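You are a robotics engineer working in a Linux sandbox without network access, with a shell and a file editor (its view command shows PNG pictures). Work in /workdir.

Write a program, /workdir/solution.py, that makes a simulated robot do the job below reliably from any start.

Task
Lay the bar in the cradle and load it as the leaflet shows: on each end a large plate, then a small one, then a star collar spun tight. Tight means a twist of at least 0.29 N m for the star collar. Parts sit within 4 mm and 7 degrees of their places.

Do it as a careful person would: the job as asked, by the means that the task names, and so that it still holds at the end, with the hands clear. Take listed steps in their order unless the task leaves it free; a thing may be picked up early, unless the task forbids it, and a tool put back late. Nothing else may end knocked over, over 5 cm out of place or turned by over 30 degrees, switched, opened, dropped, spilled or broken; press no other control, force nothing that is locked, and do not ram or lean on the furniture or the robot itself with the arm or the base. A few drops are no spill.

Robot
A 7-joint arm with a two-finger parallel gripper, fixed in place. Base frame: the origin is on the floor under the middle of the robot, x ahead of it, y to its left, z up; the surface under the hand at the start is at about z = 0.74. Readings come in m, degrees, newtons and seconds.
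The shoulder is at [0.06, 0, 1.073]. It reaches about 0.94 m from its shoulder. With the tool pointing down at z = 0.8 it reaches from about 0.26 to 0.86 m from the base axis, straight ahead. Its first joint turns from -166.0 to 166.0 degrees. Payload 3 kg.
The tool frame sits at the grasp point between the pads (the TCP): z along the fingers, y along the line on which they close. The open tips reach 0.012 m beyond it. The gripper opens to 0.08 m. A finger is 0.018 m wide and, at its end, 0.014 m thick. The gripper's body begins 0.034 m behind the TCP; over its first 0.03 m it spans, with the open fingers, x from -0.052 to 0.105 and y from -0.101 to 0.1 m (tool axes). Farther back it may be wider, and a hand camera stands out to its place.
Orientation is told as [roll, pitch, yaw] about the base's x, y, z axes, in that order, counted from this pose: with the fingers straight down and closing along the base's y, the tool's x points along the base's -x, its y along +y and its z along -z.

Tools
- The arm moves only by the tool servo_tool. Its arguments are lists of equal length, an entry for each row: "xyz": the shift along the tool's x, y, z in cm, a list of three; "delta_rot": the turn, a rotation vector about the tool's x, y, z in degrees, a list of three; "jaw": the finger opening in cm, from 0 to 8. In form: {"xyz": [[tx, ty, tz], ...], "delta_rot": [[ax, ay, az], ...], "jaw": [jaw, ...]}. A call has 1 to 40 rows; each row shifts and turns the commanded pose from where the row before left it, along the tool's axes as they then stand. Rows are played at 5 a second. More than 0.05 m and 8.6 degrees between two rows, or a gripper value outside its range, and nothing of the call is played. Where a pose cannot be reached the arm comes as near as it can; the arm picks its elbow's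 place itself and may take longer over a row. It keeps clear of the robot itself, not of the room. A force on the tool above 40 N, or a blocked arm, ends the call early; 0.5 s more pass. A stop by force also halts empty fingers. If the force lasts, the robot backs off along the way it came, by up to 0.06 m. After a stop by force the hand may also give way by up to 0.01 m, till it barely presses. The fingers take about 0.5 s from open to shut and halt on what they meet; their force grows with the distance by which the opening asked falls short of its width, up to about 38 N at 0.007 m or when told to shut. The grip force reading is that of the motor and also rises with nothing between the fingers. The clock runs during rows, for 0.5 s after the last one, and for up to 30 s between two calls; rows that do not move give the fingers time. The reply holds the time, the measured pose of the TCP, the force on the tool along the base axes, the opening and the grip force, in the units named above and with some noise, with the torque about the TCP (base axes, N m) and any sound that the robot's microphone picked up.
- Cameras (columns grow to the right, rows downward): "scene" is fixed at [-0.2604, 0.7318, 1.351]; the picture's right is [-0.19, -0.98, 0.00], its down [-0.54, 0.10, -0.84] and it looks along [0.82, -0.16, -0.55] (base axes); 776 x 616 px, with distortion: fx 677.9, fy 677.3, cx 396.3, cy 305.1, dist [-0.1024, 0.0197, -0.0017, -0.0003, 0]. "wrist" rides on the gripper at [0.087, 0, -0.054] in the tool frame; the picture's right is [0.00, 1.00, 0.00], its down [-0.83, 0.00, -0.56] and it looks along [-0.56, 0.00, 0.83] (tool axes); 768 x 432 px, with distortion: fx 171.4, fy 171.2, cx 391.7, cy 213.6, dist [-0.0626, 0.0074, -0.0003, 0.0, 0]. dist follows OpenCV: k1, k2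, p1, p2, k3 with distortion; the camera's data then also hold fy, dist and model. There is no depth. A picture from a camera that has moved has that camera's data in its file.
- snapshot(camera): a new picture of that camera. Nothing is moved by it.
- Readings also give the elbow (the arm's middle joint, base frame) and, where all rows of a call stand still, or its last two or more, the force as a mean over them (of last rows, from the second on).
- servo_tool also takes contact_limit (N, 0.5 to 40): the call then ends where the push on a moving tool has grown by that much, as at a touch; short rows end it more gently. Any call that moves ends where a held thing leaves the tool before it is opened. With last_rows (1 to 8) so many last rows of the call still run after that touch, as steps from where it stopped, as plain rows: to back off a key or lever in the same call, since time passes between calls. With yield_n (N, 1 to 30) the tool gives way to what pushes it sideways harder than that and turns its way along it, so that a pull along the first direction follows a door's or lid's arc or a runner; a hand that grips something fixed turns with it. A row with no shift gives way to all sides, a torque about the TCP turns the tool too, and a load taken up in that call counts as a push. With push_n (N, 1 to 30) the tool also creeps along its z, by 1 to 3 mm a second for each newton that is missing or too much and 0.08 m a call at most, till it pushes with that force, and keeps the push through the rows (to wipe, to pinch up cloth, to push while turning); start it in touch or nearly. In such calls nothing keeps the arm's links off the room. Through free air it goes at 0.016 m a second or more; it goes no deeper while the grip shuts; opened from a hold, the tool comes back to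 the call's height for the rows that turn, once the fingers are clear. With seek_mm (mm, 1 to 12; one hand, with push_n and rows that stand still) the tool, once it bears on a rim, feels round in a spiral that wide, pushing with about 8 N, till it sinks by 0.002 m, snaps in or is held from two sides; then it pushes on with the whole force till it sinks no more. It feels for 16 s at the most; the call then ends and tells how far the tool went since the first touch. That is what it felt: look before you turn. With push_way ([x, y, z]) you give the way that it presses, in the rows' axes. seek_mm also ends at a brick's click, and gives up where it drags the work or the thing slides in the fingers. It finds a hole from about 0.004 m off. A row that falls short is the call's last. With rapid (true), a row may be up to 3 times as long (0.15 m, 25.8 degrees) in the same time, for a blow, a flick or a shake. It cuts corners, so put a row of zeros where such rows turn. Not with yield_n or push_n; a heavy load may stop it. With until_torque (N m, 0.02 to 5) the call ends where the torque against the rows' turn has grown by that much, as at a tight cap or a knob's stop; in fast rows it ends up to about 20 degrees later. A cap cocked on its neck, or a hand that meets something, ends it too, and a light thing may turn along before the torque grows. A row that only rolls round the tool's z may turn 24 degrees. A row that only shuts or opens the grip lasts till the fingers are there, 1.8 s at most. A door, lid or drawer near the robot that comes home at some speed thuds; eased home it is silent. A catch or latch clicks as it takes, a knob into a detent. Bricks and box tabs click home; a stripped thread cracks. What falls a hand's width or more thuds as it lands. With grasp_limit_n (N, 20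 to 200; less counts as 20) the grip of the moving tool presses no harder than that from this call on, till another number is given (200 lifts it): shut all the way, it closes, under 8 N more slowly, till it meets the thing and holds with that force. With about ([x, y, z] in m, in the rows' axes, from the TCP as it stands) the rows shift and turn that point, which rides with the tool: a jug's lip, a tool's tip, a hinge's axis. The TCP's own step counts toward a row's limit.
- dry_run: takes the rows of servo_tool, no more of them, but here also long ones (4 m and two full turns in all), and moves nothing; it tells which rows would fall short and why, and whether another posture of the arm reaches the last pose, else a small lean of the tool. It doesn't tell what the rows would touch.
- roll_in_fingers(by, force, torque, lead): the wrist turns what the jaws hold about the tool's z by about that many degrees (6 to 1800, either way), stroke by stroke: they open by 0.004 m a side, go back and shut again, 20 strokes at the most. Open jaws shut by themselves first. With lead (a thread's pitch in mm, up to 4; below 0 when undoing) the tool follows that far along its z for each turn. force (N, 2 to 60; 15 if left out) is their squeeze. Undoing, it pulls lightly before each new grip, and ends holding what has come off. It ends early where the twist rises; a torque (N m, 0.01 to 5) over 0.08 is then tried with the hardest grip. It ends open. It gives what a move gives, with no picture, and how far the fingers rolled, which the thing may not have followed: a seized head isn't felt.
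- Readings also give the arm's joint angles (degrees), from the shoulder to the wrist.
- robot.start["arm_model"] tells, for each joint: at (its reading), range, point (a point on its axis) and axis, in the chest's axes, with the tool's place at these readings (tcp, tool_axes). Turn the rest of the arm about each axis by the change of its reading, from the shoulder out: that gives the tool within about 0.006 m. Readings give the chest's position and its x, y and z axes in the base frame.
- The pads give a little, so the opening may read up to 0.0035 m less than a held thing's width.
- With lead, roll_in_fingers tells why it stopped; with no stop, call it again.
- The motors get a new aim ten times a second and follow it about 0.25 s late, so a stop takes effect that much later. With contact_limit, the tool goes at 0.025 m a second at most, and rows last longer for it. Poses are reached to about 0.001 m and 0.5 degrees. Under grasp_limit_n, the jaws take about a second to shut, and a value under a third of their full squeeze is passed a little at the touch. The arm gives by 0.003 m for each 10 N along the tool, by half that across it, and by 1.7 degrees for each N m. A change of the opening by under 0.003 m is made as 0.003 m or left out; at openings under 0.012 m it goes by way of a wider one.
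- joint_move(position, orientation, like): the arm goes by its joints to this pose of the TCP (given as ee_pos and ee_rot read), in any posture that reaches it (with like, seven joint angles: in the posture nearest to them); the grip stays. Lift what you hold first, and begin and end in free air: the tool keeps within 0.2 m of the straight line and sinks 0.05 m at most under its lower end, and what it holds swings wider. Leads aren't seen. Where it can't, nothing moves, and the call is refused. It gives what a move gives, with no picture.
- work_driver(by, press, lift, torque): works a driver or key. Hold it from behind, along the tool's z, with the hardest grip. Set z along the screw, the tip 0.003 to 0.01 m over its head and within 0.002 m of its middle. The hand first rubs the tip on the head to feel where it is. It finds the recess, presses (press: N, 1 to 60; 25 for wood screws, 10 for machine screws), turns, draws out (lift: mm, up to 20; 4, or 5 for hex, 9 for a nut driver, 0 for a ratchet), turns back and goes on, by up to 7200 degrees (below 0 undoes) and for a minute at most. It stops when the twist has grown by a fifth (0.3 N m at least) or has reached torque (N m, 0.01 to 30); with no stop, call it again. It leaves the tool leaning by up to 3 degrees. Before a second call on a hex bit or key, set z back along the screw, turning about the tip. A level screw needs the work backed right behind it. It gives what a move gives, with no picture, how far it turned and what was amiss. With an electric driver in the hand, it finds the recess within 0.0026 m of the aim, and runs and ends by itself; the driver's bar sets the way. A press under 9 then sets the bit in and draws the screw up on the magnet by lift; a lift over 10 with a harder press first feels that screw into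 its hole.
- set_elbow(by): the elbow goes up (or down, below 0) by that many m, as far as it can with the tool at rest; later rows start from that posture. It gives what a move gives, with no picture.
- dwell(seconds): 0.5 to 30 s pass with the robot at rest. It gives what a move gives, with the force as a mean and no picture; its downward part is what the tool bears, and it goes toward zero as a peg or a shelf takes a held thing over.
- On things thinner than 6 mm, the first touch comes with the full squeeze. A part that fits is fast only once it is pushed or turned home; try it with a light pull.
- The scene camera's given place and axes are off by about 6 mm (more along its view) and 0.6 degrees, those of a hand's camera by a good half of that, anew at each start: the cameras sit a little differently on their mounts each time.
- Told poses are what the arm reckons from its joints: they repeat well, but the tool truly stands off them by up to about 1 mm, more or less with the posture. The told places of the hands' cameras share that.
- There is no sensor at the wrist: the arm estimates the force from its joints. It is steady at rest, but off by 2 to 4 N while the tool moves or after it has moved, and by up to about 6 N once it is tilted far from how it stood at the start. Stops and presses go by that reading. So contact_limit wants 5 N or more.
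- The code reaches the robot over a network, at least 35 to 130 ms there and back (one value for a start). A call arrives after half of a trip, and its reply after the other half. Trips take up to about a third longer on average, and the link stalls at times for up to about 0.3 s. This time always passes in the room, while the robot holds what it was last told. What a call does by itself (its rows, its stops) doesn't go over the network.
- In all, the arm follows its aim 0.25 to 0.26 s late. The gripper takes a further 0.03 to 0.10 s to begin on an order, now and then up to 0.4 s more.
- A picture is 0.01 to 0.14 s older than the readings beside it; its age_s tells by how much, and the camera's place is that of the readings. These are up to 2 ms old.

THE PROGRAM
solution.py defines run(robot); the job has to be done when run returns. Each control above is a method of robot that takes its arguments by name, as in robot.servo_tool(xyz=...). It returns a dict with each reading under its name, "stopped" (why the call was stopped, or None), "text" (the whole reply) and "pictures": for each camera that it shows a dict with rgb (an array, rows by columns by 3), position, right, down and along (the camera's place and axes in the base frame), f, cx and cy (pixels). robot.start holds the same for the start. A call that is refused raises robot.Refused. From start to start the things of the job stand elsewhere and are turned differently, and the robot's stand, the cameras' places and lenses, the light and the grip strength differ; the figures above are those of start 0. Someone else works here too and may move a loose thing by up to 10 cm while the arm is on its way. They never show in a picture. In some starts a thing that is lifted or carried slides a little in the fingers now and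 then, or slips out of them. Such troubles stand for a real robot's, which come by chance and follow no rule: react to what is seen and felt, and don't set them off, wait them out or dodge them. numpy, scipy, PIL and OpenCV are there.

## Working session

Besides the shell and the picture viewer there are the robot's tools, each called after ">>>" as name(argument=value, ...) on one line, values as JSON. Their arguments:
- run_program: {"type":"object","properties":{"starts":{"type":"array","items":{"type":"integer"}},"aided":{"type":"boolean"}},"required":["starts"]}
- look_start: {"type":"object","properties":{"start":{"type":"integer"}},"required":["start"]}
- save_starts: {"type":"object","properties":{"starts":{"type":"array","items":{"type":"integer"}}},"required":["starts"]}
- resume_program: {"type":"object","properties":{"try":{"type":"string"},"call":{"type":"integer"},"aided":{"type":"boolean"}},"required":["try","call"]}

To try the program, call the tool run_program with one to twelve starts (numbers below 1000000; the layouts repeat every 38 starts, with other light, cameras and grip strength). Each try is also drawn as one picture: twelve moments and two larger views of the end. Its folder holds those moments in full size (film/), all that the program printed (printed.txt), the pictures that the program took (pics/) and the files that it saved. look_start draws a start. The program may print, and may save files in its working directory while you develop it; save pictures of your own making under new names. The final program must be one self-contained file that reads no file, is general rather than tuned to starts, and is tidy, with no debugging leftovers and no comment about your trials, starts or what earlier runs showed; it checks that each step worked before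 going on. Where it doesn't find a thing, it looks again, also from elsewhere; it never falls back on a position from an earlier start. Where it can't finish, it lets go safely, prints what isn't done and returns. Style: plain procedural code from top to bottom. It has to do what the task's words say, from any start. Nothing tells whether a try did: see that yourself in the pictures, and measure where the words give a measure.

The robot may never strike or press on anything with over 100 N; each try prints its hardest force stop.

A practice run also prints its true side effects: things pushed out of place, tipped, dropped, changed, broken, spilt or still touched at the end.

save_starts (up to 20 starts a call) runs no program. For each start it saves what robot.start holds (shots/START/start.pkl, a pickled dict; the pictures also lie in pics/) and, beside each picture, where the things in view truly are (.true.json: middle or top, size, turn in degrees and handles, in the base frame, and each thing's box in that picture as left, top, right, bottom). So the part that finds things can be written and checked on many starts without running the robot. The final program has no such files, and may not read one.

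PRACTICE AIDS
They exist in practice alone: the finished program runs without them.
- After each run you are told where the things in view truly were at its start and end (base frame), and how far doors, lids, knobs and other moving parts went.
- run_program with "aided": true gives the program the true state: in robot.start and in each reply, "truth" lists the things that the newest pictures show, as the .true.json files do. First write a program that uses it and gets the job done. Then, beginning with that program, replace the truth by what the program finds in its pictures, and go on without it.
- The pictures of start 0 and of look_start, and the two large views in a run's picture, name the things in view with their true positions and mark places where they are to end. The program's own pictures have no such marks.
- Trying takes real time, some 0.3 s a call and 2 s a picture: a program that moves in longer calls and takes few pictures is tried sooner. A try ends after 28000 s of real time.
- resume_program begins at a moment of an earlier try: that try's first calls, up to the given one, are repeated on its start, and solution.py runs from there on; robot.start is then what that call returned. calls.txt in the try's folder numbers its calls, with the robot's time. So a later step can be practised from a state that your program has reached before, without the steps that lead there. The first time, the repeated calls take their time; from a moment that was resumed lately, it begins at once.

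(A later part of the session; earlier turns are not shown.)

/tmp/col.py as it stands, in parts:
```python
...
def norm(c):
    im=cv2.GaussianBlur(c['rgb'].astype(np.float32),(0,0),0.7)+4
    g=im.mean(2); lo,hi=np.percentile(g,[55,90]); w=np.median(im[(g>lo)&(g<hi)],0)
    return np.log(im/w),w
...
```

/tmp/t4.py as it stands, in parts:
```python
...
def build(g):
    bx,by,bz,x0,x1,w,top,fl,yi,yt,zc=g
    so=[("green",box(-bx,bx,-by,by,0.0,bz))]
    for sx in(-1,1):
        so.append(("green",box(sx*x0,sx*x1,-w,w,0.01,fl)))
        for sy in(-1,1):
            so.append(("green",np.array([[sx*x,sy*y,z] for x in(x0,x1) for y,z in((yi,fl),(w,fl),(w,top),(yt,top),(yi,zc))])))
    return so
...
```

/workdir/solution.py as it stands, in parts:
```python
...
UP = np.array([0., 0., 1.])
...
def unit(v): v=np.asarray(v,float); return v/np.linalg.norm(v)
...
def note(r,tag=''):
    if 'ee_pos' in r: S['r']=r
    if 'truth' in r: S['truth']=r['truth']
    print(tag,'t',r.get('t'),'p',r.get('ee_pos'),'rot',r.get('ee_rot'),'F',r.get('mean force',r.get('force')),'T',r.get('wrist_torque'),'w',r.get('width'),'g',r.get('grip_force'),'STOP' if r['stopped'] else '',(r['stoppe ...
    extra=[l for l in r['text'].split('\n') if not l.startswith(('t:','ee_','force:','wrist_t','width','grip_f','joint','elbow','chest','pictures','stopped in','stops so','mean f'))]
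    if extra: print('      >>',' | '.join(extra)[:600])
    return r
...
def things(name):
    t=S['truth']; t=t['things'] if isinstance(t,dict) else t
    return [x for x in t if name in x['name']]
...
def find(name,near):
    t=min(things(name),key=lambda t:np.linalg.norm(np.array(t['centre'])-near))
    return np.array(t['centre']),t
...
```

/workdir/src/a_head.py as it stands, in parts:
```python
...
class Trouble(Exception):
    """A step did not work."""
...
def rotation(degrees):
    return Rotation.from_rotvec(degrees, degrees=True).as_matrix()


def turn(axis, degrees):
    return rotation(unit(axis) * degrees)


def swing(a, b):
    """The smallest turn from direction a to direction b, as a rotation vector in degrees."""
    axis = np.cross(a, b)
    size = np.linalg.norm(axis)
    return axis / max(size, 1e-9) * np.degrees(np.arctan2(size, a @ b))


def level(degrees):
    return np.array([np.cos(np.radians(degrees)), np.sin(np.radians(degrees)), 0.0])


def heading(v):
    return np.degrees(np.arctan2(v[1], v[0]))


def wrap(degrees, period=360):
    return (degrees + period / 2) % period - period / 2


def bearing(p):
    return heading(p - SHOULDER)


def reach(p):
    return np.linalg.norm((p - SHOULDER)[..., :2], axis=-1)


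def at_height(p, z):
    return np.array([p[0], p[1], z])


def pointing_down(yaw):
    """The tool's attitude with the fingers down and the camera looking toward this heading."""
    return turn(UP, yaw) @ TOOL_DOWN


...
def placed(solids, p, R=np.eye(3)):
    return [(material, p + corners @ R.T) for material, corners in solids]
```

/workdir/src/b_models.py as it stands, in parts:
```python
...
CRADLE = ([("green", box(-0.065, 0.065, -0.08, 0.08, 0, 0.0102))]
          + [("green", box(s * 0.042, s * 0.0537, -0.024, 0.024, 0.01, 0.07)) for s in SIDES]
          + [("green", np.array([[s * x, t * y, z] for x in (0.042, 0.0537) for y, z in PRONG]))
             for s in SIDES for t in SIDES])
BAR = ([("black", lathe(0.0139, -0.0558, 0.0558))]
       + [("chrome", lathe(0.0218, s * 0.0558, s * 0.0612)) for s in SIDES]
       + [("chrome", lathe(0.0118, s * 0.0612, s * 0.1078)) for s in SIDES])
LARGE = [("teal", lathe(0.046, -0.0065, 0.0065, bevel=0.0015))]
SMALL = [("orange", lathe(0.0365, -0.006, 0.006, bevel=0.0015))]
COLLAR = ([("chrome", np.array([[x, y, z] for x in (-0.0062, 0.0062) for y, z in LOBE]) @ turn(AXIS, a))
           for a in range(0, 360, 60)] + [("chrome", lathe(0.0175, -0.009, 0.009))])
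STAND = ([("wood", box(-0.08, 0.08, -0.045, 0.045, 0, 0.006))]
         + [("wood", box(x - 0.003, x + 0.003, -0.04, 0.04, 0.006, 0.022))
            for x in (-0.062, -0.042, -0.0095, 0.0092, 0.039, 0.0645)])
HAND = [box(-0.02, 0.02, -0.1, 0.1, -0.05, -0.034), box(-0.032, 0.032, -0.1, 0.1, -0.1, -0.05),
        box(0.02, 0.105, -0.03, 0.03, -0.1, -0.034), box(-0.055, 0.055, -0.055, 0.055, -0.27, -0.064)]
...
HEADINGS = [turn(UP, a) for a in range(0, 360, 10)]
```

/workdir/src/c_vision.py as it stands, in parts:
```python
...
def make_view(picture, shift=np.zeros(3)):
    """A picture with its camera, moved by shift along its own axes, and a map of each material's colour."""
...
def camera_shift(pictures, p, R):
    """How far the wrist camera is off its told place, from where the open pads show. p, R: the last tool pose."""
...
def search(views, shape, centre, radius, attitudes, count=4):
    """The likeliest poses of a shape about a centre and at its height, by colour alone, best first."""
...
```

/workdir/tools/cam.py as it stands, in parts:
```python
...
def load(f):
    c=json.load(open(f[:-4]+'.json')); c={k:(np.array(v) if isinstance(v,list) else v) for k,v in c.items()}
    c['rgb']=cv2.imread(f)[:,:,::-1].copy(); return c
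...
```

```bash
cd /workdir && cat > src/d_motion.py <<'E'


# ---------------------------------------------------------------- moving
# A pose is a pair of a point and a rotation matrix. The scene maps names to things, each with its shape,
# its pose (p, R) and what it is on: a stand, the cradle, the hand, or None for the table.

def tool_pose(reading):
    R = Rotation.from_euler("xyz", reading["ee_rot"], degrees=True).as_matrix() @ TOOL_DOWN
    return np.array(reading["ee_pos"]), R


def shifted(pose, by):
    return pose[0] + by, pose[1]


def move(arm, *poses, jaw=None, step=0.03, rest=0, **options):
    """Go through the poses in straight lines, then rest. False where the arm was stopped or fell short."""
    arm.jaw = arm.jaw if jaw is None else jaw
    (p, R), rows = arm.aim, []
    for goal, attitude in poses:
        angle = np.degrees(Rotation.from_matrix(R.T @ attitude).magnitude())
        for left in range(int(max(np.linalg.norm(goal - p) / step, angle / 7.6)) + 1, 0, -1):
            shift = np.round(100 * R.T @ (goal - p) / left, 2)
            spin = np.round(Rotation.from_matrix(R.T @ attitude).as_rotvec(degrees=True) / left, 2)
            rows.append((shift.tolist(), spin.tolist()))
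            p, R = p + R @ shift / 100, R @ rotation(spin)
    rows += [([0, 0, 0], [0, 0, 0])] * rest
    arm.aim = p, R
    for first in range(0, len(rows), 40):
        xyz, spins = map(list, zip(*rows[first:first + 40]))
        arm.reading = arm.robot.servo_tool(xyz=xyz, delta_rot=spins, jaw=[100 * arm.jaw] * len(xyz), **options)
        if arm.reading["stopped"] or "out of reach" in arm.reading["text"]:
            arm.aim = tool_pose(arm.reading)
            return False
    return True


def grip(arm, opening):
    move(arm, jaw=opening, rest=2)
    return arm.reading["width"]


def settle(arm, pose, **options):
    """Go to a pose in free air and take out what the readings show to be left over."""
    for _ in range(2):
        arrived = move(arm, pose, rest=1, **options)
        arm.aim = tool_pose(arm.reading)
        if not arrived:
            return False
    return True


def shortfall(arm, pose, direction):
    return (pose[0] - tool_pose(arm.reading)[0]) @ direction


def wrist_room(pose):
    """What is left of the arm's stretch (m) at a pose, and the roll of the wrist (degrees) there."""
    p, R = pose
    x, y, z = (SHOULDER - p + 0.207 * R[:, 2]) @ R
    return 0.708 - np.hypot(z, np.hypot(x, y) - 0.088), 45 + wrap(heading((x, y)) - 45)


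def corners_of(scene, but=()):
    return np.vstack([t.p + corners @ t.R.T for name, t in scene.items() if t.on != "hand" and name not in but
                      for _, corners in t.shape] + [np.zeros(3)])


def clearance(points, pose, bodies):
    """The least gap between bodies that ride with the tool, each taken as a box, and the points or the table."""
    p, R = pose
    local = (points - p) @ R
    gaps = [np.linalg.norm(local - local.clip(body.min(0), body.max(0)), axis=1).min() for body in bodies]
    return min(gaps + [(p[2] + body @ R[2]).min() - TABLE for body in bodies])


def choose(scene, name, grips):
    """Of grips (cost, pose in the thing's own axes) the cheapest that is in reach and clear of other things."""
    thing, points = scene[name], corners_of(scene, but=[name])

    def merit(choice):
        cost, (p, R) = choice
        pose = thing.p + thing.R @ p, thing.R @ R
        stretch, roll = wrist_room(pose)
        fault = min(0, stretch, (150 - abs(roll - 45)) / 1000, clearance(points, pose, HAND) - 0.006)
        return 1e4 * fault - cost - 0.02 * abs(roll - 20)

    return max(grips, key=merit)[1]


def way(start, goal):
    """Poses from one to the other, with the wrist turning the way round that its joint allows."""
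    ends = []
    for p, R in (start, goal):
        lean = swing(-UP, R[:, 2])
        yaw = heading(-rotation(-lean) @ R[:, 0])
        ends.append(np.array([*p, *lean, bearing(p) + 45 + wrap(yaw - bearing(p) - 45)]))
    change = ends[1] - ends[0]
    count = int(max(np.linalg.norm(change[:3]) / 0.028, np.linalg.norm(change[3:]) / 7)) + 2
    return [(x[:3], rotation(x[3:6]) @ pointing_down(x[6])) for x in np.linspace(*ends, count)]


def travel(arm, scene, goal, jaw=None):
    """Go to a pose by the lowest way that keeps the hand and its load clear of everything."""
    half = max(arm.reading["width"], jaw or 0) / 2 + 0.02
    bodies = HAND + [box(-0.01, 0.01, -half, half, -0.034, 0.012)]
    for thing in scene.values():
        if thing.on == "hand":
            bodies += [corners for _, corners in placed(thing.shape, *arm.hold)]
    points = corners_of(scene)
    wanted = min(0.015, clearance(points, arm.aim, bodies), clearance(points, goal, bodies)) - 0.002
    for lift in np.arange(0, 0.15, 0.02):
        poses = way(shifted(arm.aim, lift * UP), shifted(goal, lift * UP))
        if min(clearance(points, pose, bodies) for pose in poses) > max(wanted, 0.004):
            break
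    if not move(arm, *poses, goal, jaw=jaw, rest=1):
        raise Trouble(arm.reading["stopped"] or "the place is out of reach")
    arm.aim = tool_pose(arm.reading)
E
cat > src/e_scene.py <<'E'


# ---------------------------------------------------------------- keeping track of things

def look(arm):
    view = make_view(arm.robot.snapshot(camera="wrist")["pictures"]["wrist"], arm.shift)
    half = arm.reading["width"] / 2
    fingers = [("finger", box(-0.01, 0.01, s * half, s * (half + 0.018), -0.034, 0.012)) for s in SIDES]
    view["fingers"] = placed(fingers, *tool_pose(arm.reading))
    return view


def with_load(scene, base):
    return [base] + [name for name, thing in scene.items() if thing.on == base]


def joint_shape(scene, names):
    """The things as one shape, in the axes of the first."""
    first = scene[names[0]]
    return [solid for name in names
            for solid in placed(scene[name].shape, (scene[name].p - first.p) @ first.R, first.R.T @ scene[name].R)]


def put(scene, names, p, R):
    """Give the first thing this pose, and take the others along."""
    origin, change = scene[names[0]].p, R @ scene[names[0]].R.T
    for name in names:
        scene[name].p, scene[name].R = p + change @ (scene[name].p - origin), change @ scene[name].R


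def measure(views, scene, names, freedom, least=0.35, **options):
    """Fit things that move as one, and note their new pose if enough of their rim was seen."""
    others = [solid for name, t in scene.items() if name not in names for solid in placed(t.shape, t.p, t.R)]
    first = scene[names[0]]
    share, p, R = fit(views, joint_shape(scene, names), first.p, first.R, freedom, others, **options)
    if share > least:
        put(scene, names, p, R)
    return share > least


def lookouts(centre):
    """Poses from which the wrist camera sees the table about a place, from three sides."""
    az = bearing(centre)
    middle = at_height(SHOULDER + level(az) * np.clip(reach(centre) - 0.12, 0.45, 0.68), 1.0)
    return [(middle + level(az + 90) * 0.1 * s, pointing_down(az + 50 * s)) for s in (-1, 0, 1)]


def look_round(arm, scene, centre):
    views = []
    for pose in lookouts(centre):
        travel(arm, scene, pose)
        views.append(look(arm))
    return views


def locate(arm, scene, base):
    """Bring up to date the place of a thing on the table and its load. Where it has gone, look round for it."""
    names, thing = with_load(scene, base), scene[base]
    views = [look(arm)]
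    if measure(views, scene, names, (4, 4, 0, 0, 0, 3), least=0.5):
        return views
    attitudes = [turn(UP, a) @ thing.R for a in range(-60, 61, 10)]
    found = find(views, joint_shape(scene, names), thing.p, 0.14, attitudes)
    if not found:
        views = look_round(arm, scene, thing.p)
        found = find(views, joint_shape(scene, names), thing.p, 0.25, attitudes, count=6)
    if not found:
        raise Trouble(f"the {base} was not found")
    put(scene, names, *found[0][1:])
    return views


def hover(arm, scene, name, grips, opening):
    """Hold the hand over a thing, freshly measured from there. Gives the pose in which to take it."""
    thing = scene[name]
    for _ in range(5):
        p, R = choose(scene, name, grips)
        above = at_height(thing.p + thing.R @ p, HOVER), thing.R @ R
        travel(arm, scene, above, jaw=opening)
        views = locate(arm, scene, thing.on or name)
        if thing.on and not measure(views, scene, [name], (1, 3, 0, 5, 0, 2), spans=(6, 4, 3, 2, 2)):
            raise Trouble(f"the {name} is not in its place")
        if len(views) == 1 and np.linalg.norm((thing.p + thing.R @ p - above[0])[:2]) < 0.015:
            return thing.p + thing.R @ p, thing.R @ R
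    raise Trouble(f"the {name} could not be pinned down")


def survey(arm):
    """Find the cradle, the bar and the two stands with their parts, and set the wrist camera right."""
    scene, pictures = {}, dict(arm.robot.start["pictures"])
    first = pictures["wrist"]
    for attempt in range(4):
        views = [make_view(picture) for picture in pictures.values()]
        score, centre, _ = search(views, CRADLE, np.array([0.4, 0.2, TABLE]), 0.8, HEADINGS[:18], count=6)[0]
        if score > 0.28:
            break
        p = at_height(arm.aim[0], 1.1)
        travel(arm, scene, (p, pointing_down(bearing(p) + 60 * (attempt - 1))))
        pictures = {camera: arm.robot.snapshot(camera=camera)["pictures"][camera] for camera in pictures}
    else:
        raise Trouble("the cradle was not found")
    pictures = [view["picture"] for view in look_round(arm, scene, centre)]
    arm.shift = camera_shift([first] + pictures, *tool_pose(arm.reading))
    views = [make_view(picture, arm.shift) for picture in pictures]
    loaded = LARGE + placed(SMALL, SLOTS["small plate"] - SLOTS["large plate"]) + placed(STAND, -SLOTS["large plate"])
    for aside in (-0.12, 0.12, None):
        cradles = find(views, CRADLE, centre, 0.15, HEADINGS[:18])
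        bars = find(views, BAR, at_height(centre, 0.762), 0.35, HEADINGS[:18], count=6)
        stands = find(views, loaded, centre + SLOTS["large plate"][2] * UP, 0.55)[:2]
        if cradles and bars and bars[0][0] > 0.45 and len(stands) == 2:
            break
        if aside is None:
            raise Trouble("the cradle, the bar and both stands were not all found")
        views = look_round(arm, scene, centre + aside * level(bearing(centre) + 90))
    scene["cradle"] = SimpleNamespace(shape=CRADLE, p=cradles[0][1], R=cradles[0][2], on=None)
    scene["bar"] = SimpleNamespace(shape=BAR, p=bars[0][1], R=bars[0][2], on=None)
    for side, (_, p, R) in zip(("right", "left"), sorted(stands, key=lambda stand: bearing(stand[1]))):
        p = p - R @ SLOTS["large plate"]
        scene[f"{side} stand"] = SimpleNamespace(shape=STAND, p=p, R=R, on=None)
        for kind, shape in (("large plate", LARGE), ("small plate", SMALL), ("collar", COLLAR)):
            scene[f"{side} {kind}"] = SimpleNamespace(shape=shape, p=p + R @ SLOTS[kind], R=R, on=f"{side} stand")
    return scene
E
cat > src/f_job.py <<'E'


# ---------------------------------------------------------------- the steps of the job

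def outward(scene, name):
    """The direction from the middle of the cradle to the end that a part belongs on."""
    u = scene["cradle"].R[:, 0]
    leftward = u * np.sign(u @ level(bearing(scene["cradle"].p) + 90))
    return leftward if name.startswith("left") else -leftward


def take(arm, scene, name, grips, opening, width, height):
    """Pick a thing up and lift its middle to this height."""
    thing = scene[name]
    pose = hover(arm, scene, name, grips, opening)
    settle(arm, shifted(pose, 0.04 * UP), contact_limit=15)
    if not move(arm, pose, step=0.01, rest=1, contact_limit=15):
        raise Trouble(f"the fingers met something on their way to the {name}")
    p, R = tool_pose(arm.reading)
    if abs(grip(arm, 0) - width) > 0.005:
        raise Trouble(f"the fingers did not close on the {name}")
    arm.hold = (thing.p - p) @ R * [1, 0, 1], R.T @ thing.R
    thing.on = "hand"
    move(arm, shifted(arm.aim, (height - thing.p[2]) * UP), step=0.015, rest=1)
    if abs(arm.reading["width"] - width) > 0.005:
        raise Trouble(f"the {name} slipped out of the fingers")


def see_load(arm, scene, name, freedom):
    """Measure from one picture the cradle with its load, and how the thing lies in the hand."""
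    thing, (p, R) = scene[name], tool_pose(arm.reading)
    thing.p, thing.R = p + R @ arm.hold[0], R @ arm.hold[1]
    views = [look(arm)]
    if not measure(views, scene, [name], freedom, least=0.25):
        raise Trouble(f"the {name} does not show in the hand")
    arm.hold = (thing.p - p) @ R, R.T @ thing.R
    if not measure(views, scene, with_load(scene, "cradle"), (3, 3, 0, 0, 0, 1)):
        raise Trouble("the cradle is not where it was")


def holding(arm, centre, u, attitude):
    """The tool pose, near this attitude, that has the held thing's middle at centre and its axis along u."""
    axis = attitude @ arm.hold[1][:, 0]
    R = rotation(swing(axis * np.sign(axis @ u), u)) @ attitude
    return centre - R @ arm.hold[0], R


def square_cradle(arm, scene):
    """Turn the cradle so that the bar will lie across the arm, with the open fingers in its notches."""
    cradle = scene["cradle"]
    for _ in range(4):
        error = wrap(bearing(cradle.p) + 96 - heading(cradle.R[:, 0]), 180)
        if -14 < error < 8:
            return
        tip = cradle.R.T @ level(bearing(cradle.p) - 90)
        yaw = bearing(cradle.p) + 6 - error - heading(cradle.R[:, 0])
        grips = [(lean, ((0.088 + 0.0004 * lean) * UP, turn(tip, lean) @ pointing_down(yaw)))
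                 for lean in range(0, 17, 2)]
        p, R = hover(arm, scene, "cradle", grips, 0.08)
        error = wrap(bearing(cradle.p) + 96 - heading(cradle.R[:, 0]), 180)
        lean = rotation(swing(-UP, R[:, 2]))
        lag = 6 * np.sign(error)
        poses = [(p, lean @ turn(UP, a) @ lean.T @ R) for a in np.linspace(0, error + lag, int(abs(error) / 5) + 2)]
        settle(arm, shifted(poses[0], 0.035 * UP))
        if move(arm, poses[0], step=0.01, contact_limit=12):
            move(arm, *poses)
            move(arm, (p, lean @ turn(UP, error) @ lean.T @ R))
            put(scene, ["cradle"], cradle.p, turn(UP, error) @ cradle.R)
        move(arm, (at_height(p, HOVER), arm.aim[1]), rest=1)
        locate(arm, scene, "cradle")
    raise Trouble("the cradle could not be turned")


def parking_place(scene, front):
    """A place for the cradle in easy reach, clear of the stands and behind the line front (a point, a direction)."""
    start = scene["cradle"].p
    out, side = level(bearing(start)), level(bearing(start) + 90)
    back = np.cross(UP, front[1]) * np.sign(np.cross(UP, front[1]) @ out)
    slots = [scene[f"{end} stand"].p + scene[f"{end} stand"].R @ SLOTS["large plate"] for end in ("right", "left")]

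    def cost(p):
        room = min(np.linalg.norm((p - slot)[:2]) for slot in slots)
        faults = [0.03 - (start - p) @ out, reach(p) - 0.68, 0.19 - room, 0.07 - (p - front[0]) @ back]
        return np.linalg.norm(p - start) + np.maximum(faults, 0) @ [2, 3, 5, 10]

    return min((start - 0.01 * a * out + 0.01 * b * side for a in range(13) for b in range(-5, 6)), key=cost)


def lay_bar(arm, scene, front):
    bar, cradle = scene["bar"], scene["cradle"]
    grips = [(abs(lean), (0.002 * UP, turn(AXIS, lean) @ pointing_down(yaw)))
             for lean in (0, -8, 8, -15, 15) for yaw in (0, 180)]
    take(arm, scene, "bar", grips, 0.048, 0.027, 0.865)
    u = outward(scene, "left")
    seat = at_height(cradle.p, BAR_HEIGHT)
    attitudes = [turn(u, -lean) @ pointing_down(heading(u)) for lean in range(0, 31, 5)]
    attitude = next((R for R in attitudes if wrist_room((seat, R))[0] > 0.01), attitudes[-1])
    travel(arm, scene, holding(arm, seat + 0.04 * UP, u, attitude))
    for miss in (0, 0, 0.002, -0.002, 0.004, -0.004):
        see_load(arm, scene, "bar", (3, 1, 1, 0, 3, 1))
        u = outward(scene, "left")
        pose = holding(arm, at_height(cradle.p, BAR_HEIGHT) + miss * u, u, attitude)
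        settle(arm, shifted(pose, 0.04 * UP))
        move(arm, shifted(pose, -0.001 * UP), step=0.005, rest=1, contact_limit=12)
        if shortfall(arm, pose, -UP) < 0.004:
            break
        move(arm, shifted(pose, 0.04 * UP), rest=1)
    else:
        raise Trouble("the bar did not go into the cradle")
    bar.p, bar.R, bar.on = at_height(cradle.p, BAR_HEIGHT), cradle.R, "cradle"
    shift = parking_place(scene, front) - cradle.p
    move(arm, (pose[0] + shift, pose[1]), step=0.008, rest=1)
    put(scene, with_load(scene, "cradle"), cradle.p + (tool_pose(arm.reading)[0] - pose[0]) * [1, 1, 0], cradle.R)
    grip(arm, 0.05)
    move(arm, (at_height(arm.aim[0], HOVER + 0.02), arm.aim[1]), rest=1)
    locate(arm, scene, "cradle")


def start_on_bar(arm, scene, name, attitude, front, inside, freedom):
    """Bring the held part before its end of the bar and ease it on. Gives the tool pose with the part at inside."""
    bar = scene["bar"]
    travel(arm, scene, holding(arm, bar.p + front * outward(scene, name), outward(scene, name), attitude))
    for across, up in TRIES:
        see_load(arm, scene, name, freedom)
        u = outward(scene, name)
        pose = holding(arm, bar.p + inside * u + across * np.cross(UP, u) + up * UP, u, attitude)
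        settle(arm, shifted(pose, (front - inside) * u))
        move(arm, pose, step=0.003, rest=1)
        if shortfall(arm, pose, -u) < 0.0025:
            return pose
        move(arm, shifted(pose, (front - inside) * u), step=0.005, rest=1)
    raise Trouble(f"the {name} did not go on the bar")


def let_go_on_bar(arm, scene, name, opening, distance):
    thing, u = scene[name], outward(scene, name)
    grip(arm, opening)
    thing.p, thing.on = scene["bar"].p + distance * u, "cradle"
    move(arm, (at_height(arm.aim[0], HOVER + 0.02), arm.aim[1]), rest=1)


def distance_out(arm, scene, name):
    """Look how far from the middle of the bar a part sits."""
    views = locate(arm, scene, "cradle")
    if not measure(views, scene, [name], (5, 0, 0, 8 * name.endswith("collar"), 0, 0), least=0.3):
        raise Trouble(f"the {name} is not on the bar")
    return (scene[name].p - scene["bar"].p) @ outward(scene, name)


def load_plate(arm, scene, name):
    plate = scene[name]
    half, radius = plate.shape[0][1].max(0)[:2]
    grasp, seat = radius - 0.009, SEATS[name.split(" ", 1)[1]]
    attitudes = [(abs(lean) + 5 * abs(tilt), turn(AXIS, lean) @ turn(ACROSS, tilt) @ pointing_down(yaw))
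                 for lean in range(-45, 46, 5) for tilt in (0, -4, 4) for yaw in (-90, 90)]
    take(arm, scene, name, [(cost, (-grasp * R[:, 2], R)) for cost, R in attitudes], 0.036, 2 * half - 0.001, BAR_HEIGHT)
    arm.hold = arm.hold[0], rotation(swing(arm.hold[1][:, 0], ACROSS * np.sign(arm.hold[1][1, 0]))) @ arm.hold[1]
    attitude = pointing_down(heading(outward(scene, "left")) - 90)
    pose = start_on_bar(arm, scene, name, attitude, 0.125, 0.108, (0.3, 3, 3, 0, 0.5, 0.5))
    u, stop = outward(scene, name), seat + 0.0005 if plate.shape is LARGE else 0.099
    move(arm, shifted(pose, (stop - 0.108) * u), step=0.004, rest=1, contact_limit=15)
    reached = 0.108 + (tool_pose(arm.reading)[0] - pose[0]) @ u
    plate.R = scene["cradle"].R
    let_go_on_bar(arm, scene, name, 2 * half + 0.006, reached)
    for _ in range(3):
        distance = distance_out(arm, scene, name)
        if distance < seat + 0.0025:
            return
        u = outward(scene, name)
        home = scene["bar"].p + (seat + half + 0.013) * u + (grasp + 0.001) * UP, attitude
        behind = shifted(home, (distance - seat + 0.009) * u)
        move(arm, (at_height(behind[0], HOVER), attitude), behind, jaw=0)
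        move(arm, home, step=0.004, rest=1, contact_limit=15)
        move(arm, shifted(home, 0.006 * u), (at_height(home[0] + 0.006 * u, HOVER + 0.02), attitude), rest=1)
        plate.p = scene["bar"].p + seat * u
    raise Trouble(f"the {name} is not home")


def start_collar(arm, scene, name):
    """Put a collar on the bar and give it a first turn into the thread."""
    collar = scene[name]
    attitudes = [(abs(tilt) + 4 * abs(roll), turn(AXIS, roll) @ turn(UP, yaw) @ turn(ACROSS, tilt) @ pointing_down(0))
                 for tilt in (-15, -20, 30, 35, 40, 45, 50, 55) for roll in (0, -5, 5, -10, 10) for yaw in (0, 180)]
    take(arm, scene, name, [(cost, (-0.006 * R[:, 2], R)) for cost, R in attitudes], 0.07, 0.05, BAR_HEIGHT)
    u = outward(scene, name)
    upright = [holding(arm, u, u, pointing_down(heading(u) + yaw))[1] for yaw in (0, 180)]
    attitude = turn(u, 15) @ min(upright, key=lambda R: R[:, 2] @ u)
    p, R = start_on_bar(arm, scene, name, attitude, 0.128, 0.11, (2, 0.5, 2, 5, 4, 1))
    u = outward(scene, name)
    p, centre = p - 0.007 * u, p + R @ arm.hold[0]
    move(arm, (p, R), step=0.002)
    move(arm, *[(centre + turn(-u, a) @ (p - centre), turn(-u, a) @ R) for a in range(5, 31, 5)])
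    collar.R = arm.aim[1] @ arm.hold[1]
    let_go_on_bar(arm, scene, name, 0.066, 0.1054)


def at_collar(scene, name, distance, angle, tilt=15, height=0.003):
    """The tool pose astride a collar, rolled by an angle about the bar in the sense that tightens."""
    u = outward(scene, name)
    roll = turn(-u, angle)
    return (scene["bar"].p + distance * u + roll @ UP * height,
            roll @ turn(np.cross(UP, u), tilt) @ pointing_down(heading(u) + 180))


def view_collar(arm, scene, name):
    travel(arm, scene, at_collar(scene, name, 0.035, 0, tilt=0, height=0.085), jaw=0.066)
    return distance_out(arm, scene, name)


def stroke_collar(arm, scene, name, count, last=None):
    """Turn a collar on by its flats, a sixth of a turn at a time. The hand leans toward the robot for it."""
    collar, u = scene[name], outward(scene, name)
    low = -15 if name.startswith("left") else -45
    lobe = collar.R[:, 1]
    angle = low - 10 + (np.degrees(np.arctan2(-lobe @ UP, lobe @ np.cross(UP, u))) + 40 - low) % 60
    distance = (collar.p - scene["bar"].p) @ u
    move(arm, shifted(at_collar(scene, name, distance + 0.01, 0), 0.07 * UP), jaw=0.066)
    settle(arm, at_collar(scene, name, max(distance + 0.002, 0.0975), 0))
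    for left in range(count, 0, -1):
        end = last if left == 1 and last is not None else low + 60
        place = max(distance + 0.002, 0.0975)
        move(arm, at_collar(scene, name, place, angle))
        if not 0.043 < grip(arm, 0) < 0.054:
            raise Trouble(f"the fingers did not close on the {name}")
        move(arm, at_collar(scene, name, place - 0.0004, end))
        grip(arm, 0.066)
        distance = max(distance - PITCH * (end - angle) / 360, SEATS["collar"])
        collar.p, collar.R = scene["bar"].p + distance * u, turn(-u, end + 30) @ turn(UP, heading(u))
        angle = low
    move(arm, at_collar(scene, name, place, 0), shifted(at_collar(scene, name, place + 0.01, 0), 0.07 * UP))


def wring_collar(arm, scene, name, angle):
    """Push down with one finger on a lobe and one on the far rim of the small plate, so that the bar cannot
    turn along. Gives the hardest push that they bore."""
    u = outward(scene, name)
    roll = turn(-u, angle)
    across, up = roll @ np.cross(UP, u), roll @ UP
    R = roll @ turn(UP, -9) @ turn(np.cross(UP, u), 20) @ pointing_down(heading(u) + 180)
    p = scene[name].p - 0.0013 * u - 0.0055 * across
    move(arm, (p + 0.01 * u + 0.06 * up, R), (p + 0.01 * u + 0.03 * up, R), jaw=0.078)
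    settle(arm, (p + 0.02 * up, R))
    move(arm, (p + 0.008 * up, R), step=0.005, rest=1)
    hardest = 0
    if 0.057 < grip(arm, 0) < 0.066:
        rest = np.array(arm.reading["force"])
        for depth in np.arange(0.002, 0.024, 0.002):
            move(arm, (p + (0.008 - depth) * up - 0.3 * depth * across, R), rest=1)
            hardest = max(hardest, (arm.reading["force"] - rest) @ up)
            if hardest > 26 or shortfall(arm, (p, R), -up) < -0.004:
                break
        move(arm, tool_pose(arm.reading), rest=1)
    grip(arm, 0.078)
    move(arm, (p + 0.01 * u + 0.06 * up, R))
    scene[name].R = turn(-u, angle + 25) @ turn(UP, heading(u))
    return hardest


def spin_collar(arm, scene, name):
    for _ in range(8):
        gap = view_collar(arm, scene, name) - SEATS["collar"]
        strokes = int(6 * gap / PITCH) + 4
        stroke_collar(arm, scene, name, int(np.clip(strokes, 4, 14)))
        if strokes <= 14:
            break
    angle, firm = -12 if name.startswith("left") else -22, 0
    for _ in range(6):
        view_collar(arm, scene, name)
        stroke_collar(arm, scene, name, 1 if firm else 3, last=angle + 42)
        firm += wring_collar(arm, scene, name, angle) > 14
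        if firm == 3:
            return
    raise Trouble(f"the {name} is not tight")


def run(robot):
    arm = SimpleNamespace(robot=robot, reading=robot.start, aim=tool_pose(robot.start), jaw=0.08,
                          shift=np.zeros(3), hold=None)
    scene = survey(arm)
    front = scene["bar"].p, scene["bar"].R[:, 0]
    square_cradle(arm, scene)
    lay_bar(arm, scene, front)
    for kind in ("large plate", "small plate"):
        for side in ("right", "left"):
            load_plate(arm, scene, f"{side} {kind}")
    for side in ("right", "left"):
        start_collar(arm, scene, f"{side} collar")
        spin_collar(arm, scene, f"{side} collar")
    move(arm, (at_height(arm.aim[0], 1.0), arm.aim[1]))
E
cat >> src/b_models.py <<'E'

# Where the parts stand in a stand, how far from the bar's middle they belong, and the thread's pitch.
SLOTS = {"large plate": np.array([-0.052, 0, 0.054]), "small plate": np.array([0, 0, 0.044]),
         "collar": np.array([0.052, 0, 0.032])}
SEATS = {"large plate": 0.0675, "small plate": 0.08, "collar": 0.0948}
PITCH = 0.002
TRIES = [(0, 0.0003)] * 2 + [(r * level(a))[:2] for r in (0.0022, 0.004) for a in range(90, 450, 60)]
E
cat > tools/dev.py <<'E'


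# ======================= dev only =======================
import pickle, traceback, builtins, time as _time, base64
np.set_printoptions(precision=4, suppress=True, linewidth=200)
D = {"truth": None, "calls": 0, "pics": 2, "fits": []}
def log(*a):
    with open("log.txt", "a") as f: builtins.print(*a, file=f)
def print(*a):
    builtins.print(*a); log("PRINT", *a)
class Spy:
    def __init__(s, r): s.r = r; s.start = r.start; s.Refused = r.Refused
    def __getattr__(s, k):
        def call(**kw):
            r = getattr(s.r, k)(**kw); D["calls"] += 1
            if "truth" in r and k == "snapshot": D["truth"] = r["truth"]
            if k == "snapshot":
                r["pictures"][kw["camera"]]["call"] = D["calls"]; log("  [%d] snap %s" % (D["calls"], kw["camera"])); return r
            extra = [l for l in r["text"].split("\n") if not l.startswith(("t:", "ee_", "force:", "wrist_t", "width", "grip_f", "joint", "elbow", "chest", "pictures", "stopped in", "stops so", "mean f"))]
            log("  [%d] %s n%d j%.1f t%.0f p" % (D["calls"], k[:5], len(kw.get("xyz", [])), kw.get("jaw", [0])[0], r["t"]), r["ee_pos"], r["ee_rot"], "F", r["force"], "w", r["width"], r["grip_force"], "q", np.round(r["joint angles"]).astype(int).tolist(), ("STOP " + r["stopped"][:150]) if r["stopped"] else "", " | ".join(extra)[:300])
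            return r
        return call
def truth_of(name, p):
    key = {"large plate": "large", "small plate": "small"}.get(name.split(" ", 1)[-1], name.split(" ")[-1])
    T = D["truth"]; T = (T["things"] if isinstance(T, dict) else T) or []
    T = [t for t in T if key in t["name"]]
    return min(T, key=lambda t: np.linalg.norm((t["centre"] - p)[:2])) if T else None
def err(name, thing):
    t = truth_of(name, thing.p)
    if not t: return "%s at %s yaw %.1f" % (name, thing.p, heading(thing.R[:, 0]))
    d = (thing.p - t["centre"]) * 1e3; flat = name.endswith(("cradle", "stand")); u = unit(thing.R[:, 0] * [1, 1, 0] + 1e-9)
    return "%s err ax %.1f lat %.1f z %.1f yaw %.1f tilt %s" % (name, d @ u, d @ np.cross(UP, u), 0 if flat else d[2], wrap(heading(u) - t["yaw"] - (0 if flat else 90), 180), t["tilt"])
_fit = fit
def fit(*a, **k):
    r = _fit(*a, **k); D["share"] = r[0]; return r
_measure = measure
def measure(views, scene, names, freedom, **k):
    before = pickle.dumps(scene); p0 = scene[names[0]].p
    ok = _measure(views, scene, names, freedom, **k)
    D["fits"].append(dict(calls=[v["picture"].get("call") for v in views], shift=D["arm"].shift, fingers=[v["fingers"] for v in views], before=before, after=pickle.dumps(scene), names=names, freedom=freedom, k=k, truth=D["truth"], share=D["share"]))
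    log("MEASURE#%d" % (len(D["fits"]) - 1), ok, "%.2f" % D["share"], "moved %.1f" % (1e3 * np.linalg.norm(scene[names[0]].p - p0)), "; ".join(err(n, scene[n]) for n in names[:2]))
    return ok
def traced(f):
    def g(*a, **k):
        if a and hasattr(a[0], "robot"): D["arm"] = a[0]
        log(">>", f.__name__, *[x for x in a if isinstance(x, (str, int, float))], "call", D["calls"])
        if f.__name__ in CHECKPOINTS and len(a) > 1:
            pickle.dump(({k: v for k, v in vars(a[0]).items() if k not in ("robot", "reading")}, a[1:]), open("state_%d.pkl" % D["calls"], "wb"))
        r = f(*a, **k)
        if f.__name__ == "survey":
            for n, t in r.items(): log("   ", err(n, t))
        elif f.__name__ in ("find", "search"): log("<<", f.__name__, [(round(x[0], 2), x[1].round(3).tolist(), round(heading(x[2][:, 0]))) for x in r])
        elif isinstance(r, (float, int, bool, str)): log("<<", f.__name__, r)
        return r
    return g
CHECKPOINTS = ("square_cradle", "lay_bar", "load_plate", "start_collar", "spin_collar", "recover", "attempt")
for _n in CHECKPOINTS + ("survey", "take", "start_on_bar", "distance_out", "stroke_collar", "wring_collar", "look_round", "find", "search", "stand_up", "find_again"):
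    if _n in globals(): globals()[_n] = traced(globals()[_n])
_run = run
def run(robot):
    t0 = _time.time()
    try: (globals().get("experiment") or _run)(Spy(robot))
    except Exception: print(traceback.format_exc()[-700:])
    finally:
        pickle.dump(D["fits"], open("fits.pkl", "wb")); print("calls", D["calls"], "real %.0f" % (_time.time() - t0))
E
cat > build.sh <<'E'
#!/bin/bash
# build.sh [dev [experiment.py]]
cd /workdir; cat src/*.py > solution.py
[ -n "$2" ] && cat $2 >> solution.py
[ -n "$1" ] && cat tools/dev.py >> solution.py
python -m py_compile solution.py && wc -l solution.py
E
chmod +x build.sh; ./build.sh dev; python -m pyflakes solution.py 2>&1 | head
```

```text
912 solution.py
python3.13: No module named pyflakes
```

>>> run_program(starts=[37], aided=true)

```text
start 37: the program ran to its end; ended at 388 s after 229 calls; force stops 2, the hardest at 40 N; side effects: bell small right is still touched; bell collar right is still touched; picture: runs/031_start37/film.png
truly, at the start (base frame, m): dumbbell cradle middle [0.417, 0.559, 0.788], turned -45.0 degrees; dumbbell bar middle [0.347, 0.44, 0.762], turned -129.0 degrees; large weight plate middle [0.205, 0.625, 0.794], turned 53.0 degrees; small weight plate middle [0.165, 0.659, 0.784], turned -127.0 degrees; large weight plate middle [0.556, 0.458, 0.794], turned -147.0 degrees; small weight plate middle [0.582, 0.412, 0.784], turned 33.0 degrees; star collar middle [0.123, 0.689, 0.772], turned 136.0 degrees; star collar middle [0.611, 0.369, 0.772], turned -64.0 degrees; plate stand middle [0.583, 0.413, 0.751], turned -57.0 degrees
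truly, at the end (base frame, m): dumbbell cradle middle [0.396, 0.545, 0.788], turned -29.0 degrees; dumbbell bar middle [0.395, 0.545, 0.825], turned -118.0 degrees; large weight plate middle [0.336, 0.577, 0.824], turned -118.0 degrees; small weight plate middle [0.325, 0.583, 0.824], turned -118.0 degrees; large weight plate middle [0.455, 0.514, 0.824], turned -117.0 degrees; small weight plate middle [0.468, 0.507, 0.825], turned -92.0 degrees; star collar middle [0.123, 0.689, 0.772], turned -37.0 degrees; star collar middle [0.483, 0.499, 0.825], turned 62.0 degrees; plate stand middle [0.583, 0.413, 0.751], turned -57.0 degrees; leaflet middle [0.575, 0.697, 0.873], turned -43.0 degrees; plate stand middle [0.165, 0.658, 0.751], turned -37.0 degrees
().get("experiment") or _run)(Spy(robot))
         ~~~~~~~~~~~~~~~~~~~~~~~~~~~~~~~~~~~~~^^^^^^^^^^^^
  File "solution.py", line 846, in run
    spin_collar(arm, scene, f"{side} collar")
    ~~~~~~~~~~~^^^^^^^^^^^^^^^^^^^^^^^^^^^^^^
  File "solution.py", line 896, in g
    r = f(*a, **k)
  File "solution.py", line 821, in spin_collar
    stroke_collar(arm, scene, name, int(np.clip(strokes, 4, 14)))
    ~~~~~~~~~~~~~^^^^^^^^^^^^^^^^^^^^^^^^^^^^^^^^^^^^^^^^^^^^^^^^
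  File "solution.py", line 896, in g
    r = f(*a, **k)
  File "solution.py", line 782, in stroke_collar
    raise Trouble(f"the fingers did not close on the {name}")
<run_path>.Trouble: the fingers did not close on the right collar

calls 229 real 502
```

```bash
cd /workdir; grep -v '^  \[' runs/031_start37/log.txt | cut -c1-220 | head -150; grep STOP runs/031_start37/log.txt | cut -c1-330
```

```text
>> survey call 0
>> search 0.8 call 0
<< search [(np.float64(0.52), [0.412, 0.56, 0.74], 140), (np.float64(0.2), [0.628, 0.59, 0.74], 0), (np.float64(0.19), [0.502, 0.656, 0.74], 120), (np.float64(0.12), [0.178, 0.632, 0.74], 150)]
>> look_round call 0
>> find 0.15 call 6
>> search 0.15 4 call 6
<< search [(np.float64(0.59), [0.414, 0.556, 0.74], 140), (np.float64(0.22), [0.516, 0.658, 0.74], 130), (np.float64(0.14), [0.24, 0.58, 0.74], 70)]
<< find [(np.float64(0.77), [0.418, 0.558, 0.74], 136)]
>> find 0.35 call 6
>> search 0.35 6 call 6
<< search [(np.float64(0.7), [0.346, 0.44, 0.762], 140), (np.float64(0.4), [0.574, 0.752, 0.762], 120), (np.float64(0.35), [0.646, 0.602, 0.762], 140), (np.float64(0.2), [0.274, 0.29, 0.762], 110), (np.float64(0.19), [0.
<< find [(np.float64(0.69), [0.347, 0.439, 0.762], 142), (np.float64(0.39), [0.571, 0.753, 0.762], 122), (np.float64(0.35), [0.646, 0.605, 0.762], 140)]
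>> find 0.55 call 6
>> search 0.55 4 call 6
<< search [(np.float64(0.71), [0.556, 0.458, 0.794], -60), (np.float64(0.56), [0.208, 0.62, 0.794], 140), (np.float64(0.12), [0.526, 0.74, 0.794], 120)]
<< find [(np.float64(0.69), [0.556, 0.458, 0.794], -58), (np.float64(0.62), [0.206, 0.623, 0.794], 142)]
    cradle err ax -1.0 lat 0.2 z 0.0 yaw 1.1 tilt 0
    bar err ax -0.8 lat 0.7 z -0.0 yaw 0.6 tilt 90
    right stand err ax 0.1 lat 0.7 z 0.0 yaw -1.3 tilt 0
    right large plate err ax 0.5 lat -0.0 z -0.0 yaw -1.3 tilt 90
    right small plate err ax -0.3 lat 2.0 z 0.0 yaw -1.3 tilt 90
    right collar err ax -0.1 lat 0.0 z 0.0 yaw -84.3 tilt 90
    left stand err ax -1.5 lat 2.7 z 0.0 yaw -0.9 tilt 0
    left large plate err ax -1.7 lat 1.3 z 0.0 yaw -0.9 tilt 90
    left small plate err ax -2.1 lat 3.5 z -0.0 yaw -0.9 tilt 90
    left collar err ax -1.7 lat 1.3 z -0.0 yaw -83.9 tilt 90
>> square_cradle call 6
MEASURE#0 True 0.84 moved 0.9 cradle err ax -1.1 lat -0.7 z 0.0 yaw -0.0 tilt 0
MEASURE#1 True 0.84 moved 1.4 cradle err ax -1.2 lat -0.8 z 0.0 yaw 0.1 tilt 0
MEASURE#2 True 0.89 moved 0.1 cradle err ax -1.1 lat -0.8 z 0.0 yaw -0.1 tilt 0
MEASURE#3 True 0.86 moved 1.9 cradle err ax -0.9 lat -0.5 z 0.0 yaw 0.5 tilt 0
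>> lay_bar call 24
>> take bar 0.048 0.027 0.865 call 24
MEASURE#4 True 0.59 moved 1.0 bar err ax -0.5 lat -0.2 z -0.0 yaw 0.2 tilt 90
MEASURE#5 True 0.55 moved 1.1 bar err ax 0.4 lat 0.2 z 0.6 yaw 2.4 tilt 90
MEASURE#6 True 0.84 moved 0.7 cradle err ax -0.4 lat -1.0 z 0.0 yaw 0.4 tilt 0
MEASURE#7 True 0.64 moved 1.8 cradle err ax 1.1 lat -0.5 z 0.0 yaw 0.0 tilt 0; bar err ax -1.1 lat -0.6 z -0.5 yaw 0.0 tilt 90
>> load_plate right large plate call 40
>> take right large plate 0.036 0.012 0.8245 call 40
MEASURE#8 True 0.83 moved 1.2 right stand err ax 0.9 lat -0.1 z 0.0 yaw 0.0 tilt 0; right large plate err ax 1.4 lat -2.0 z -0.0 yaw 0.0 tilt 90
MEASURE#9 True 0.98 moved 1.1 right large plate err ax 1.4 lat -0.9 z 0.0 yaw 0.1 tilt 90
>> start_on_bar right large plate 0.125 0.108 call 47
MEASURE#10 True 0.87 moved 2.0 right large plate err ax 0.4 lat -0.1 z 0.9 yaw -3.5 tilt 90
MEASURE#11 True 0.70 moved 0.9 cradle err ax 2.0 lat -0.2 z 0.0 yaw -0.1 tilt 0; bar err ax -0.3 lat -0.3 z -0.5 yaw -0.1 tilt 90
>> distance_out right large plate call 55
MEASURE#12 True 0.72 moved 0.6 cradle err ax 1.8 lat 0.4 z 0.0 yaw -0.3 tilt 0; bar err ax -0.5 lat 0.3 z -0.5 yaw -0.3 tilt 90
MEASURE#13 True 0.91 moved 0.0 right large plate err ax -1.2 lat 0.4 z 0.5 yaw -0.3 tilt 90
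<< distance_out 0.06833214816119763
>> load_plate left large plate call 56
>> take left large plate 0.036 0.012 0.8245 call 56
MEASURE#14 True 0.73 moved 2.0 left stand err ax -0.8 lat 0.8 z 0.0 yaw 0.1 tilt 0; left large plate err ax -1.0 lat -1.5 z 0.0 yaw 0.1 tilt 90
MEASURE#15 True 0.80 moved 1.2 left large plate err ax -1.0 lat -0.4 z 0.0 yaw 0.1 tilt 90
>> start_on_bar left large plate 0.125 0.108 call 63
MEASURE#16 True 0.88 moved 1.1 left large plate err ax -0.3 lat 0.0 z 0.4 yaw -2.2 tilt 90
MEASURE#17 True 0.67 moved 2.2 cradle err ax 0.2 lat -1.1 z 0.0 yaw -0.2 tilt 0; bar err ax -2.1 lat -1.2 z -0.5 yaw -0.2 tilt 90
>> distance_out left large plate call 71
MEASURE#18 True 0.66 moved 0.4 cradle err ax -0.1 lat -0.7 z 0.0 yaw -0.5 tilt 0; bar err ax -1.4 lat -0.4 z -0.5 yaw 0.5 tilt 90
MEASURE#19 True 0.77 moved 0.0 left large plate err ax -0.7 lat -0.6 z 0.5 yaw -0.5 tilt 90
<< distance_out 0.06829691177412539
>> load_plate right small plate call 72
>> take right small plate 0.036 0.011 0.8245 call 72
MEASURE#20 True 0.87 moved 0.4 right stand err ax 0.9 lat -0.5 z 0.0 yaw 0.1 tilt 0; right small plate err ax 0.6 lat 0.9 z 0.0 yaw 0.1 tilt 90
MEASURE#21 True 0.95 moved 1.0 right small plate err ax 0.6 lat -0.1 z 0.0 yaw 0.2 tilt 90
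>> start_on_bar right small plate 0.125 0.108 call 79
MEASURE#22 True 0.92 moved 2.4 right small plate err ax 0.3 lat 1.6 z -1.4 yaw 9.8 tilt 90
MEASURE#23 True 0.51 moved 2.1 cradle err ax 1.9 lat -0.1 z 0.0 yaw -0.2 tilt 0; bar err ax 0.6 lat 0.2 z -0.5 yaw 0.8 tilt 90
>> distance_out right small plate call 87
MEASURE#24 True 0.57 moved 0.6 cradle err ax 1.9 lat 0.4 z 0.0 yaw -0.3 tilt 0; bar err ax 0.5 lat 0.8 z -0.5 yaw 0.7 tilt 90
MEASURE#25 True 0.96 moved 0.5 right small plate err ax -1.2 lat -0.2 z 0.5 yaw -0.3 tilt 90
<< distance_out 0.10208241829524972
>> distance_out right small plate call 91
MEASURE#26 True 0.61 moved 1.3 cradle err ax 0.6 lat 0.1 z 0.0 yaw -0.3 tilt 0; bar err ax -0.7 lat 0.5 z -0.5 yaw 0.7 tilt 90
MEASURE#27 True 0.60 moved 1.3 right small plate err ax -2.8 lat 0.2 z 0.5 yaw 0.7 tilt 90
<< distance_out 0.08132283076790209
>> load_plate left small plate call 92
>> take left small plate 0.036 0.011 0.8245 call 92
MEASURE#28 True 0.86 moved 0.6 left stand err ax -0.9 lat 0.3 z 0.0 yaw 0.3 tilt 0; left small plate err ax -1.5 lat 1.1 z -0.0 yaw 0.3 tilt 90
MEASURE#29 True 0.82 moved 1.0 left small plate err ax -1.4 lat 0.1 z -0.0 yaw 0.3 tilt 90
>> start_on_bar left small plate 0.125 0.108 call 99
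MEASURE#30 True 0.89 moved 2.3 left small plate err ax -0.3 lat -1.3 z -1.8 yaw 0.7 tilt 90
MEASURE#31 True 0.62 moved 1.4 cradle err ax 0.4 lat -1.3 z 0.0 yaw -0.3 tilt 0; bar err ax -0.9 lat -0.9 z -0.5 yaw 0.7 tilt 90
>> distance_out left small plate call 107
MEASURE#32 True 0.58 moved 1.2 cradle err ax -0.5 lat -0.5 z 0.0 yaw 0.0 tilt 0; bar err ax -0.5 lat -0.5 z -0.5 yaw 0.0 tilt 90
MEASURE#33 True 0.90 moved 0.0 left small plate err ax -0.6 lat 0.1 z 0.5 yaw 0.0 tilt 90
<< distance_out 0.10206597350609264
>> distance_out left small plate call 111
MEASURE#34 True 0.59 moved 0.2 cradle err ax -0.5 lat -0.7 z 0.0 yaw -0.1 tilt 0; bar err ax -0.5 lat -0.7 z -0.5 yaw -0.1 tilt 90
MEASURE#35 True 0.54 moved 1.9 left small plate err ax 1.2 lat -0.7 z 0.5 yaw -0.1 tilt 90
<< distance_out 0.08185105734719192
>> start_collar right collar call 112
>> take right collar 0.07 0.05 0.8245 call 112
MEASURE#36 True 0.79 moved 1.4 right stand err ax 1.5 lat 0.8 z 0.0 yaw 0.0 tilt 0; right collar err ax 1.3 lat 1.3 z 0.0 yaw -90.0 tilt 90
MEASURE#37 True 0.97 moved 0.1 right collar err ax 1.3 lat 1.2 z 0.0 yaw -90.0 tilt 90
>> start_on_bar right collar 0.128 0.11 call 119
MEASURE#38 True 0.89 moved 1.1 right collar err ax 0.6 lat -0.9 z 0.6 yaw 0.7 tilt 90
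MEASURE#39 True 0.82 moved 0.3 cradle err ax -0.4 lat -1.0 z 0.0 yaw -0.1 tilt 0; bar err ax -0.4 lat -1.0 z -0.5 yaw -0.1 tilt 90
>> spin_collar right collar call 128
>> distance_out right collar call 129
MEASURE#40 True 0.54 moved 0.9 cradle err ax 0.4 lat -0.6 z 0.0 yaw 0.5 tilt 0; bar err ax -1.0 lat -0.2 z -0.5 yaw 0.5 tilt 90
MEASURE#41 True 0.70 moved 0.2 right collar err ax -0.4 lat 0.2 z -0.5 yaw 0.5 tilt 90
<< distance_out 0.10559879694958832
>> stroke_collar right collar 14 call 130
>> distance_out right collar call 191
MEASURE#42 True 0.54 moved 0.4 cradle err ax 0.8 lat -0.7 z 0.0 yaw 0.5 tilt 0; bar err ax -0.6 lat -0.3 z -0.5 yaw 0.5 tilt 90
MEASURE#43 True 0.51 moved 1.2 right collar err ax -1.1 lat 0.9 z -0.5 yaw 0.5 tilt 90
<< distance_out 0.09987678005720942
>> stroke_collar right collar 14 call 192
PRINT ().get("experiment") or _run)(Spy(robot))
         ~~~~~~~~~~~~~~~~~~~~~~~~~~~~~~~~~~~~~^^^^^^^^^^^^
  File "solution.py", line 846, in run
    spin_collar(arm, scene, f"{side} collar")
    ~~~~~~~~~~~^^^^^^^^^^^^^^^^^^^^^^^^^^^^^^
  File "solution.py", line 896, in g
    r = f(*a, **k)
  File "solution.py", line 821, in spin_collar
    stroke_collar(arm, scene, name, int(np.clip(strokes, 4, 14)))
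    ~~~~~~~~~~~~~^^^^^^^^^^^^^^^^^^^^^^^^^^^^^^^^^^^^^^^^^^^^^^^^
  File "solution.py", line 896, in g
    r = f(*a, **k)
  File "solution.py", line 782, in stroke_collar
    raise Trouble(f"the fingers did not close on the {name}")
<run_path>.Trouble: the fingers did not close on the right collar

PRINT calls 229 real 502
  [12] servo n5 j8.0 t25 p [0.42, 0.557, 0.8303] [-0.5, 0.1, 58.7] F [-1.6, 0.4, -1.3] w 0.0801 0.0 q [52, 38, 6, 100, -6, 42, 2] STOP stopped in row 5: the force on the tool passed its limit at 40 N (the readings are from after the stop); the commanded pose is now the measured one 
  [13] servo n1 j8.0 t26 p [0.4202, 0.5573, 0.8311] [-0.6, 0.1, 60.4] F [-1.9, -0.6, -0.1] w 0.0801 0.2 q [52, 38, 6, 100, -7, 42, 1] STOP stopped in row 1: the force on the tool passed its limit at 40 N (the readings are from after the stop); the commanded pose is now the measured one 
```

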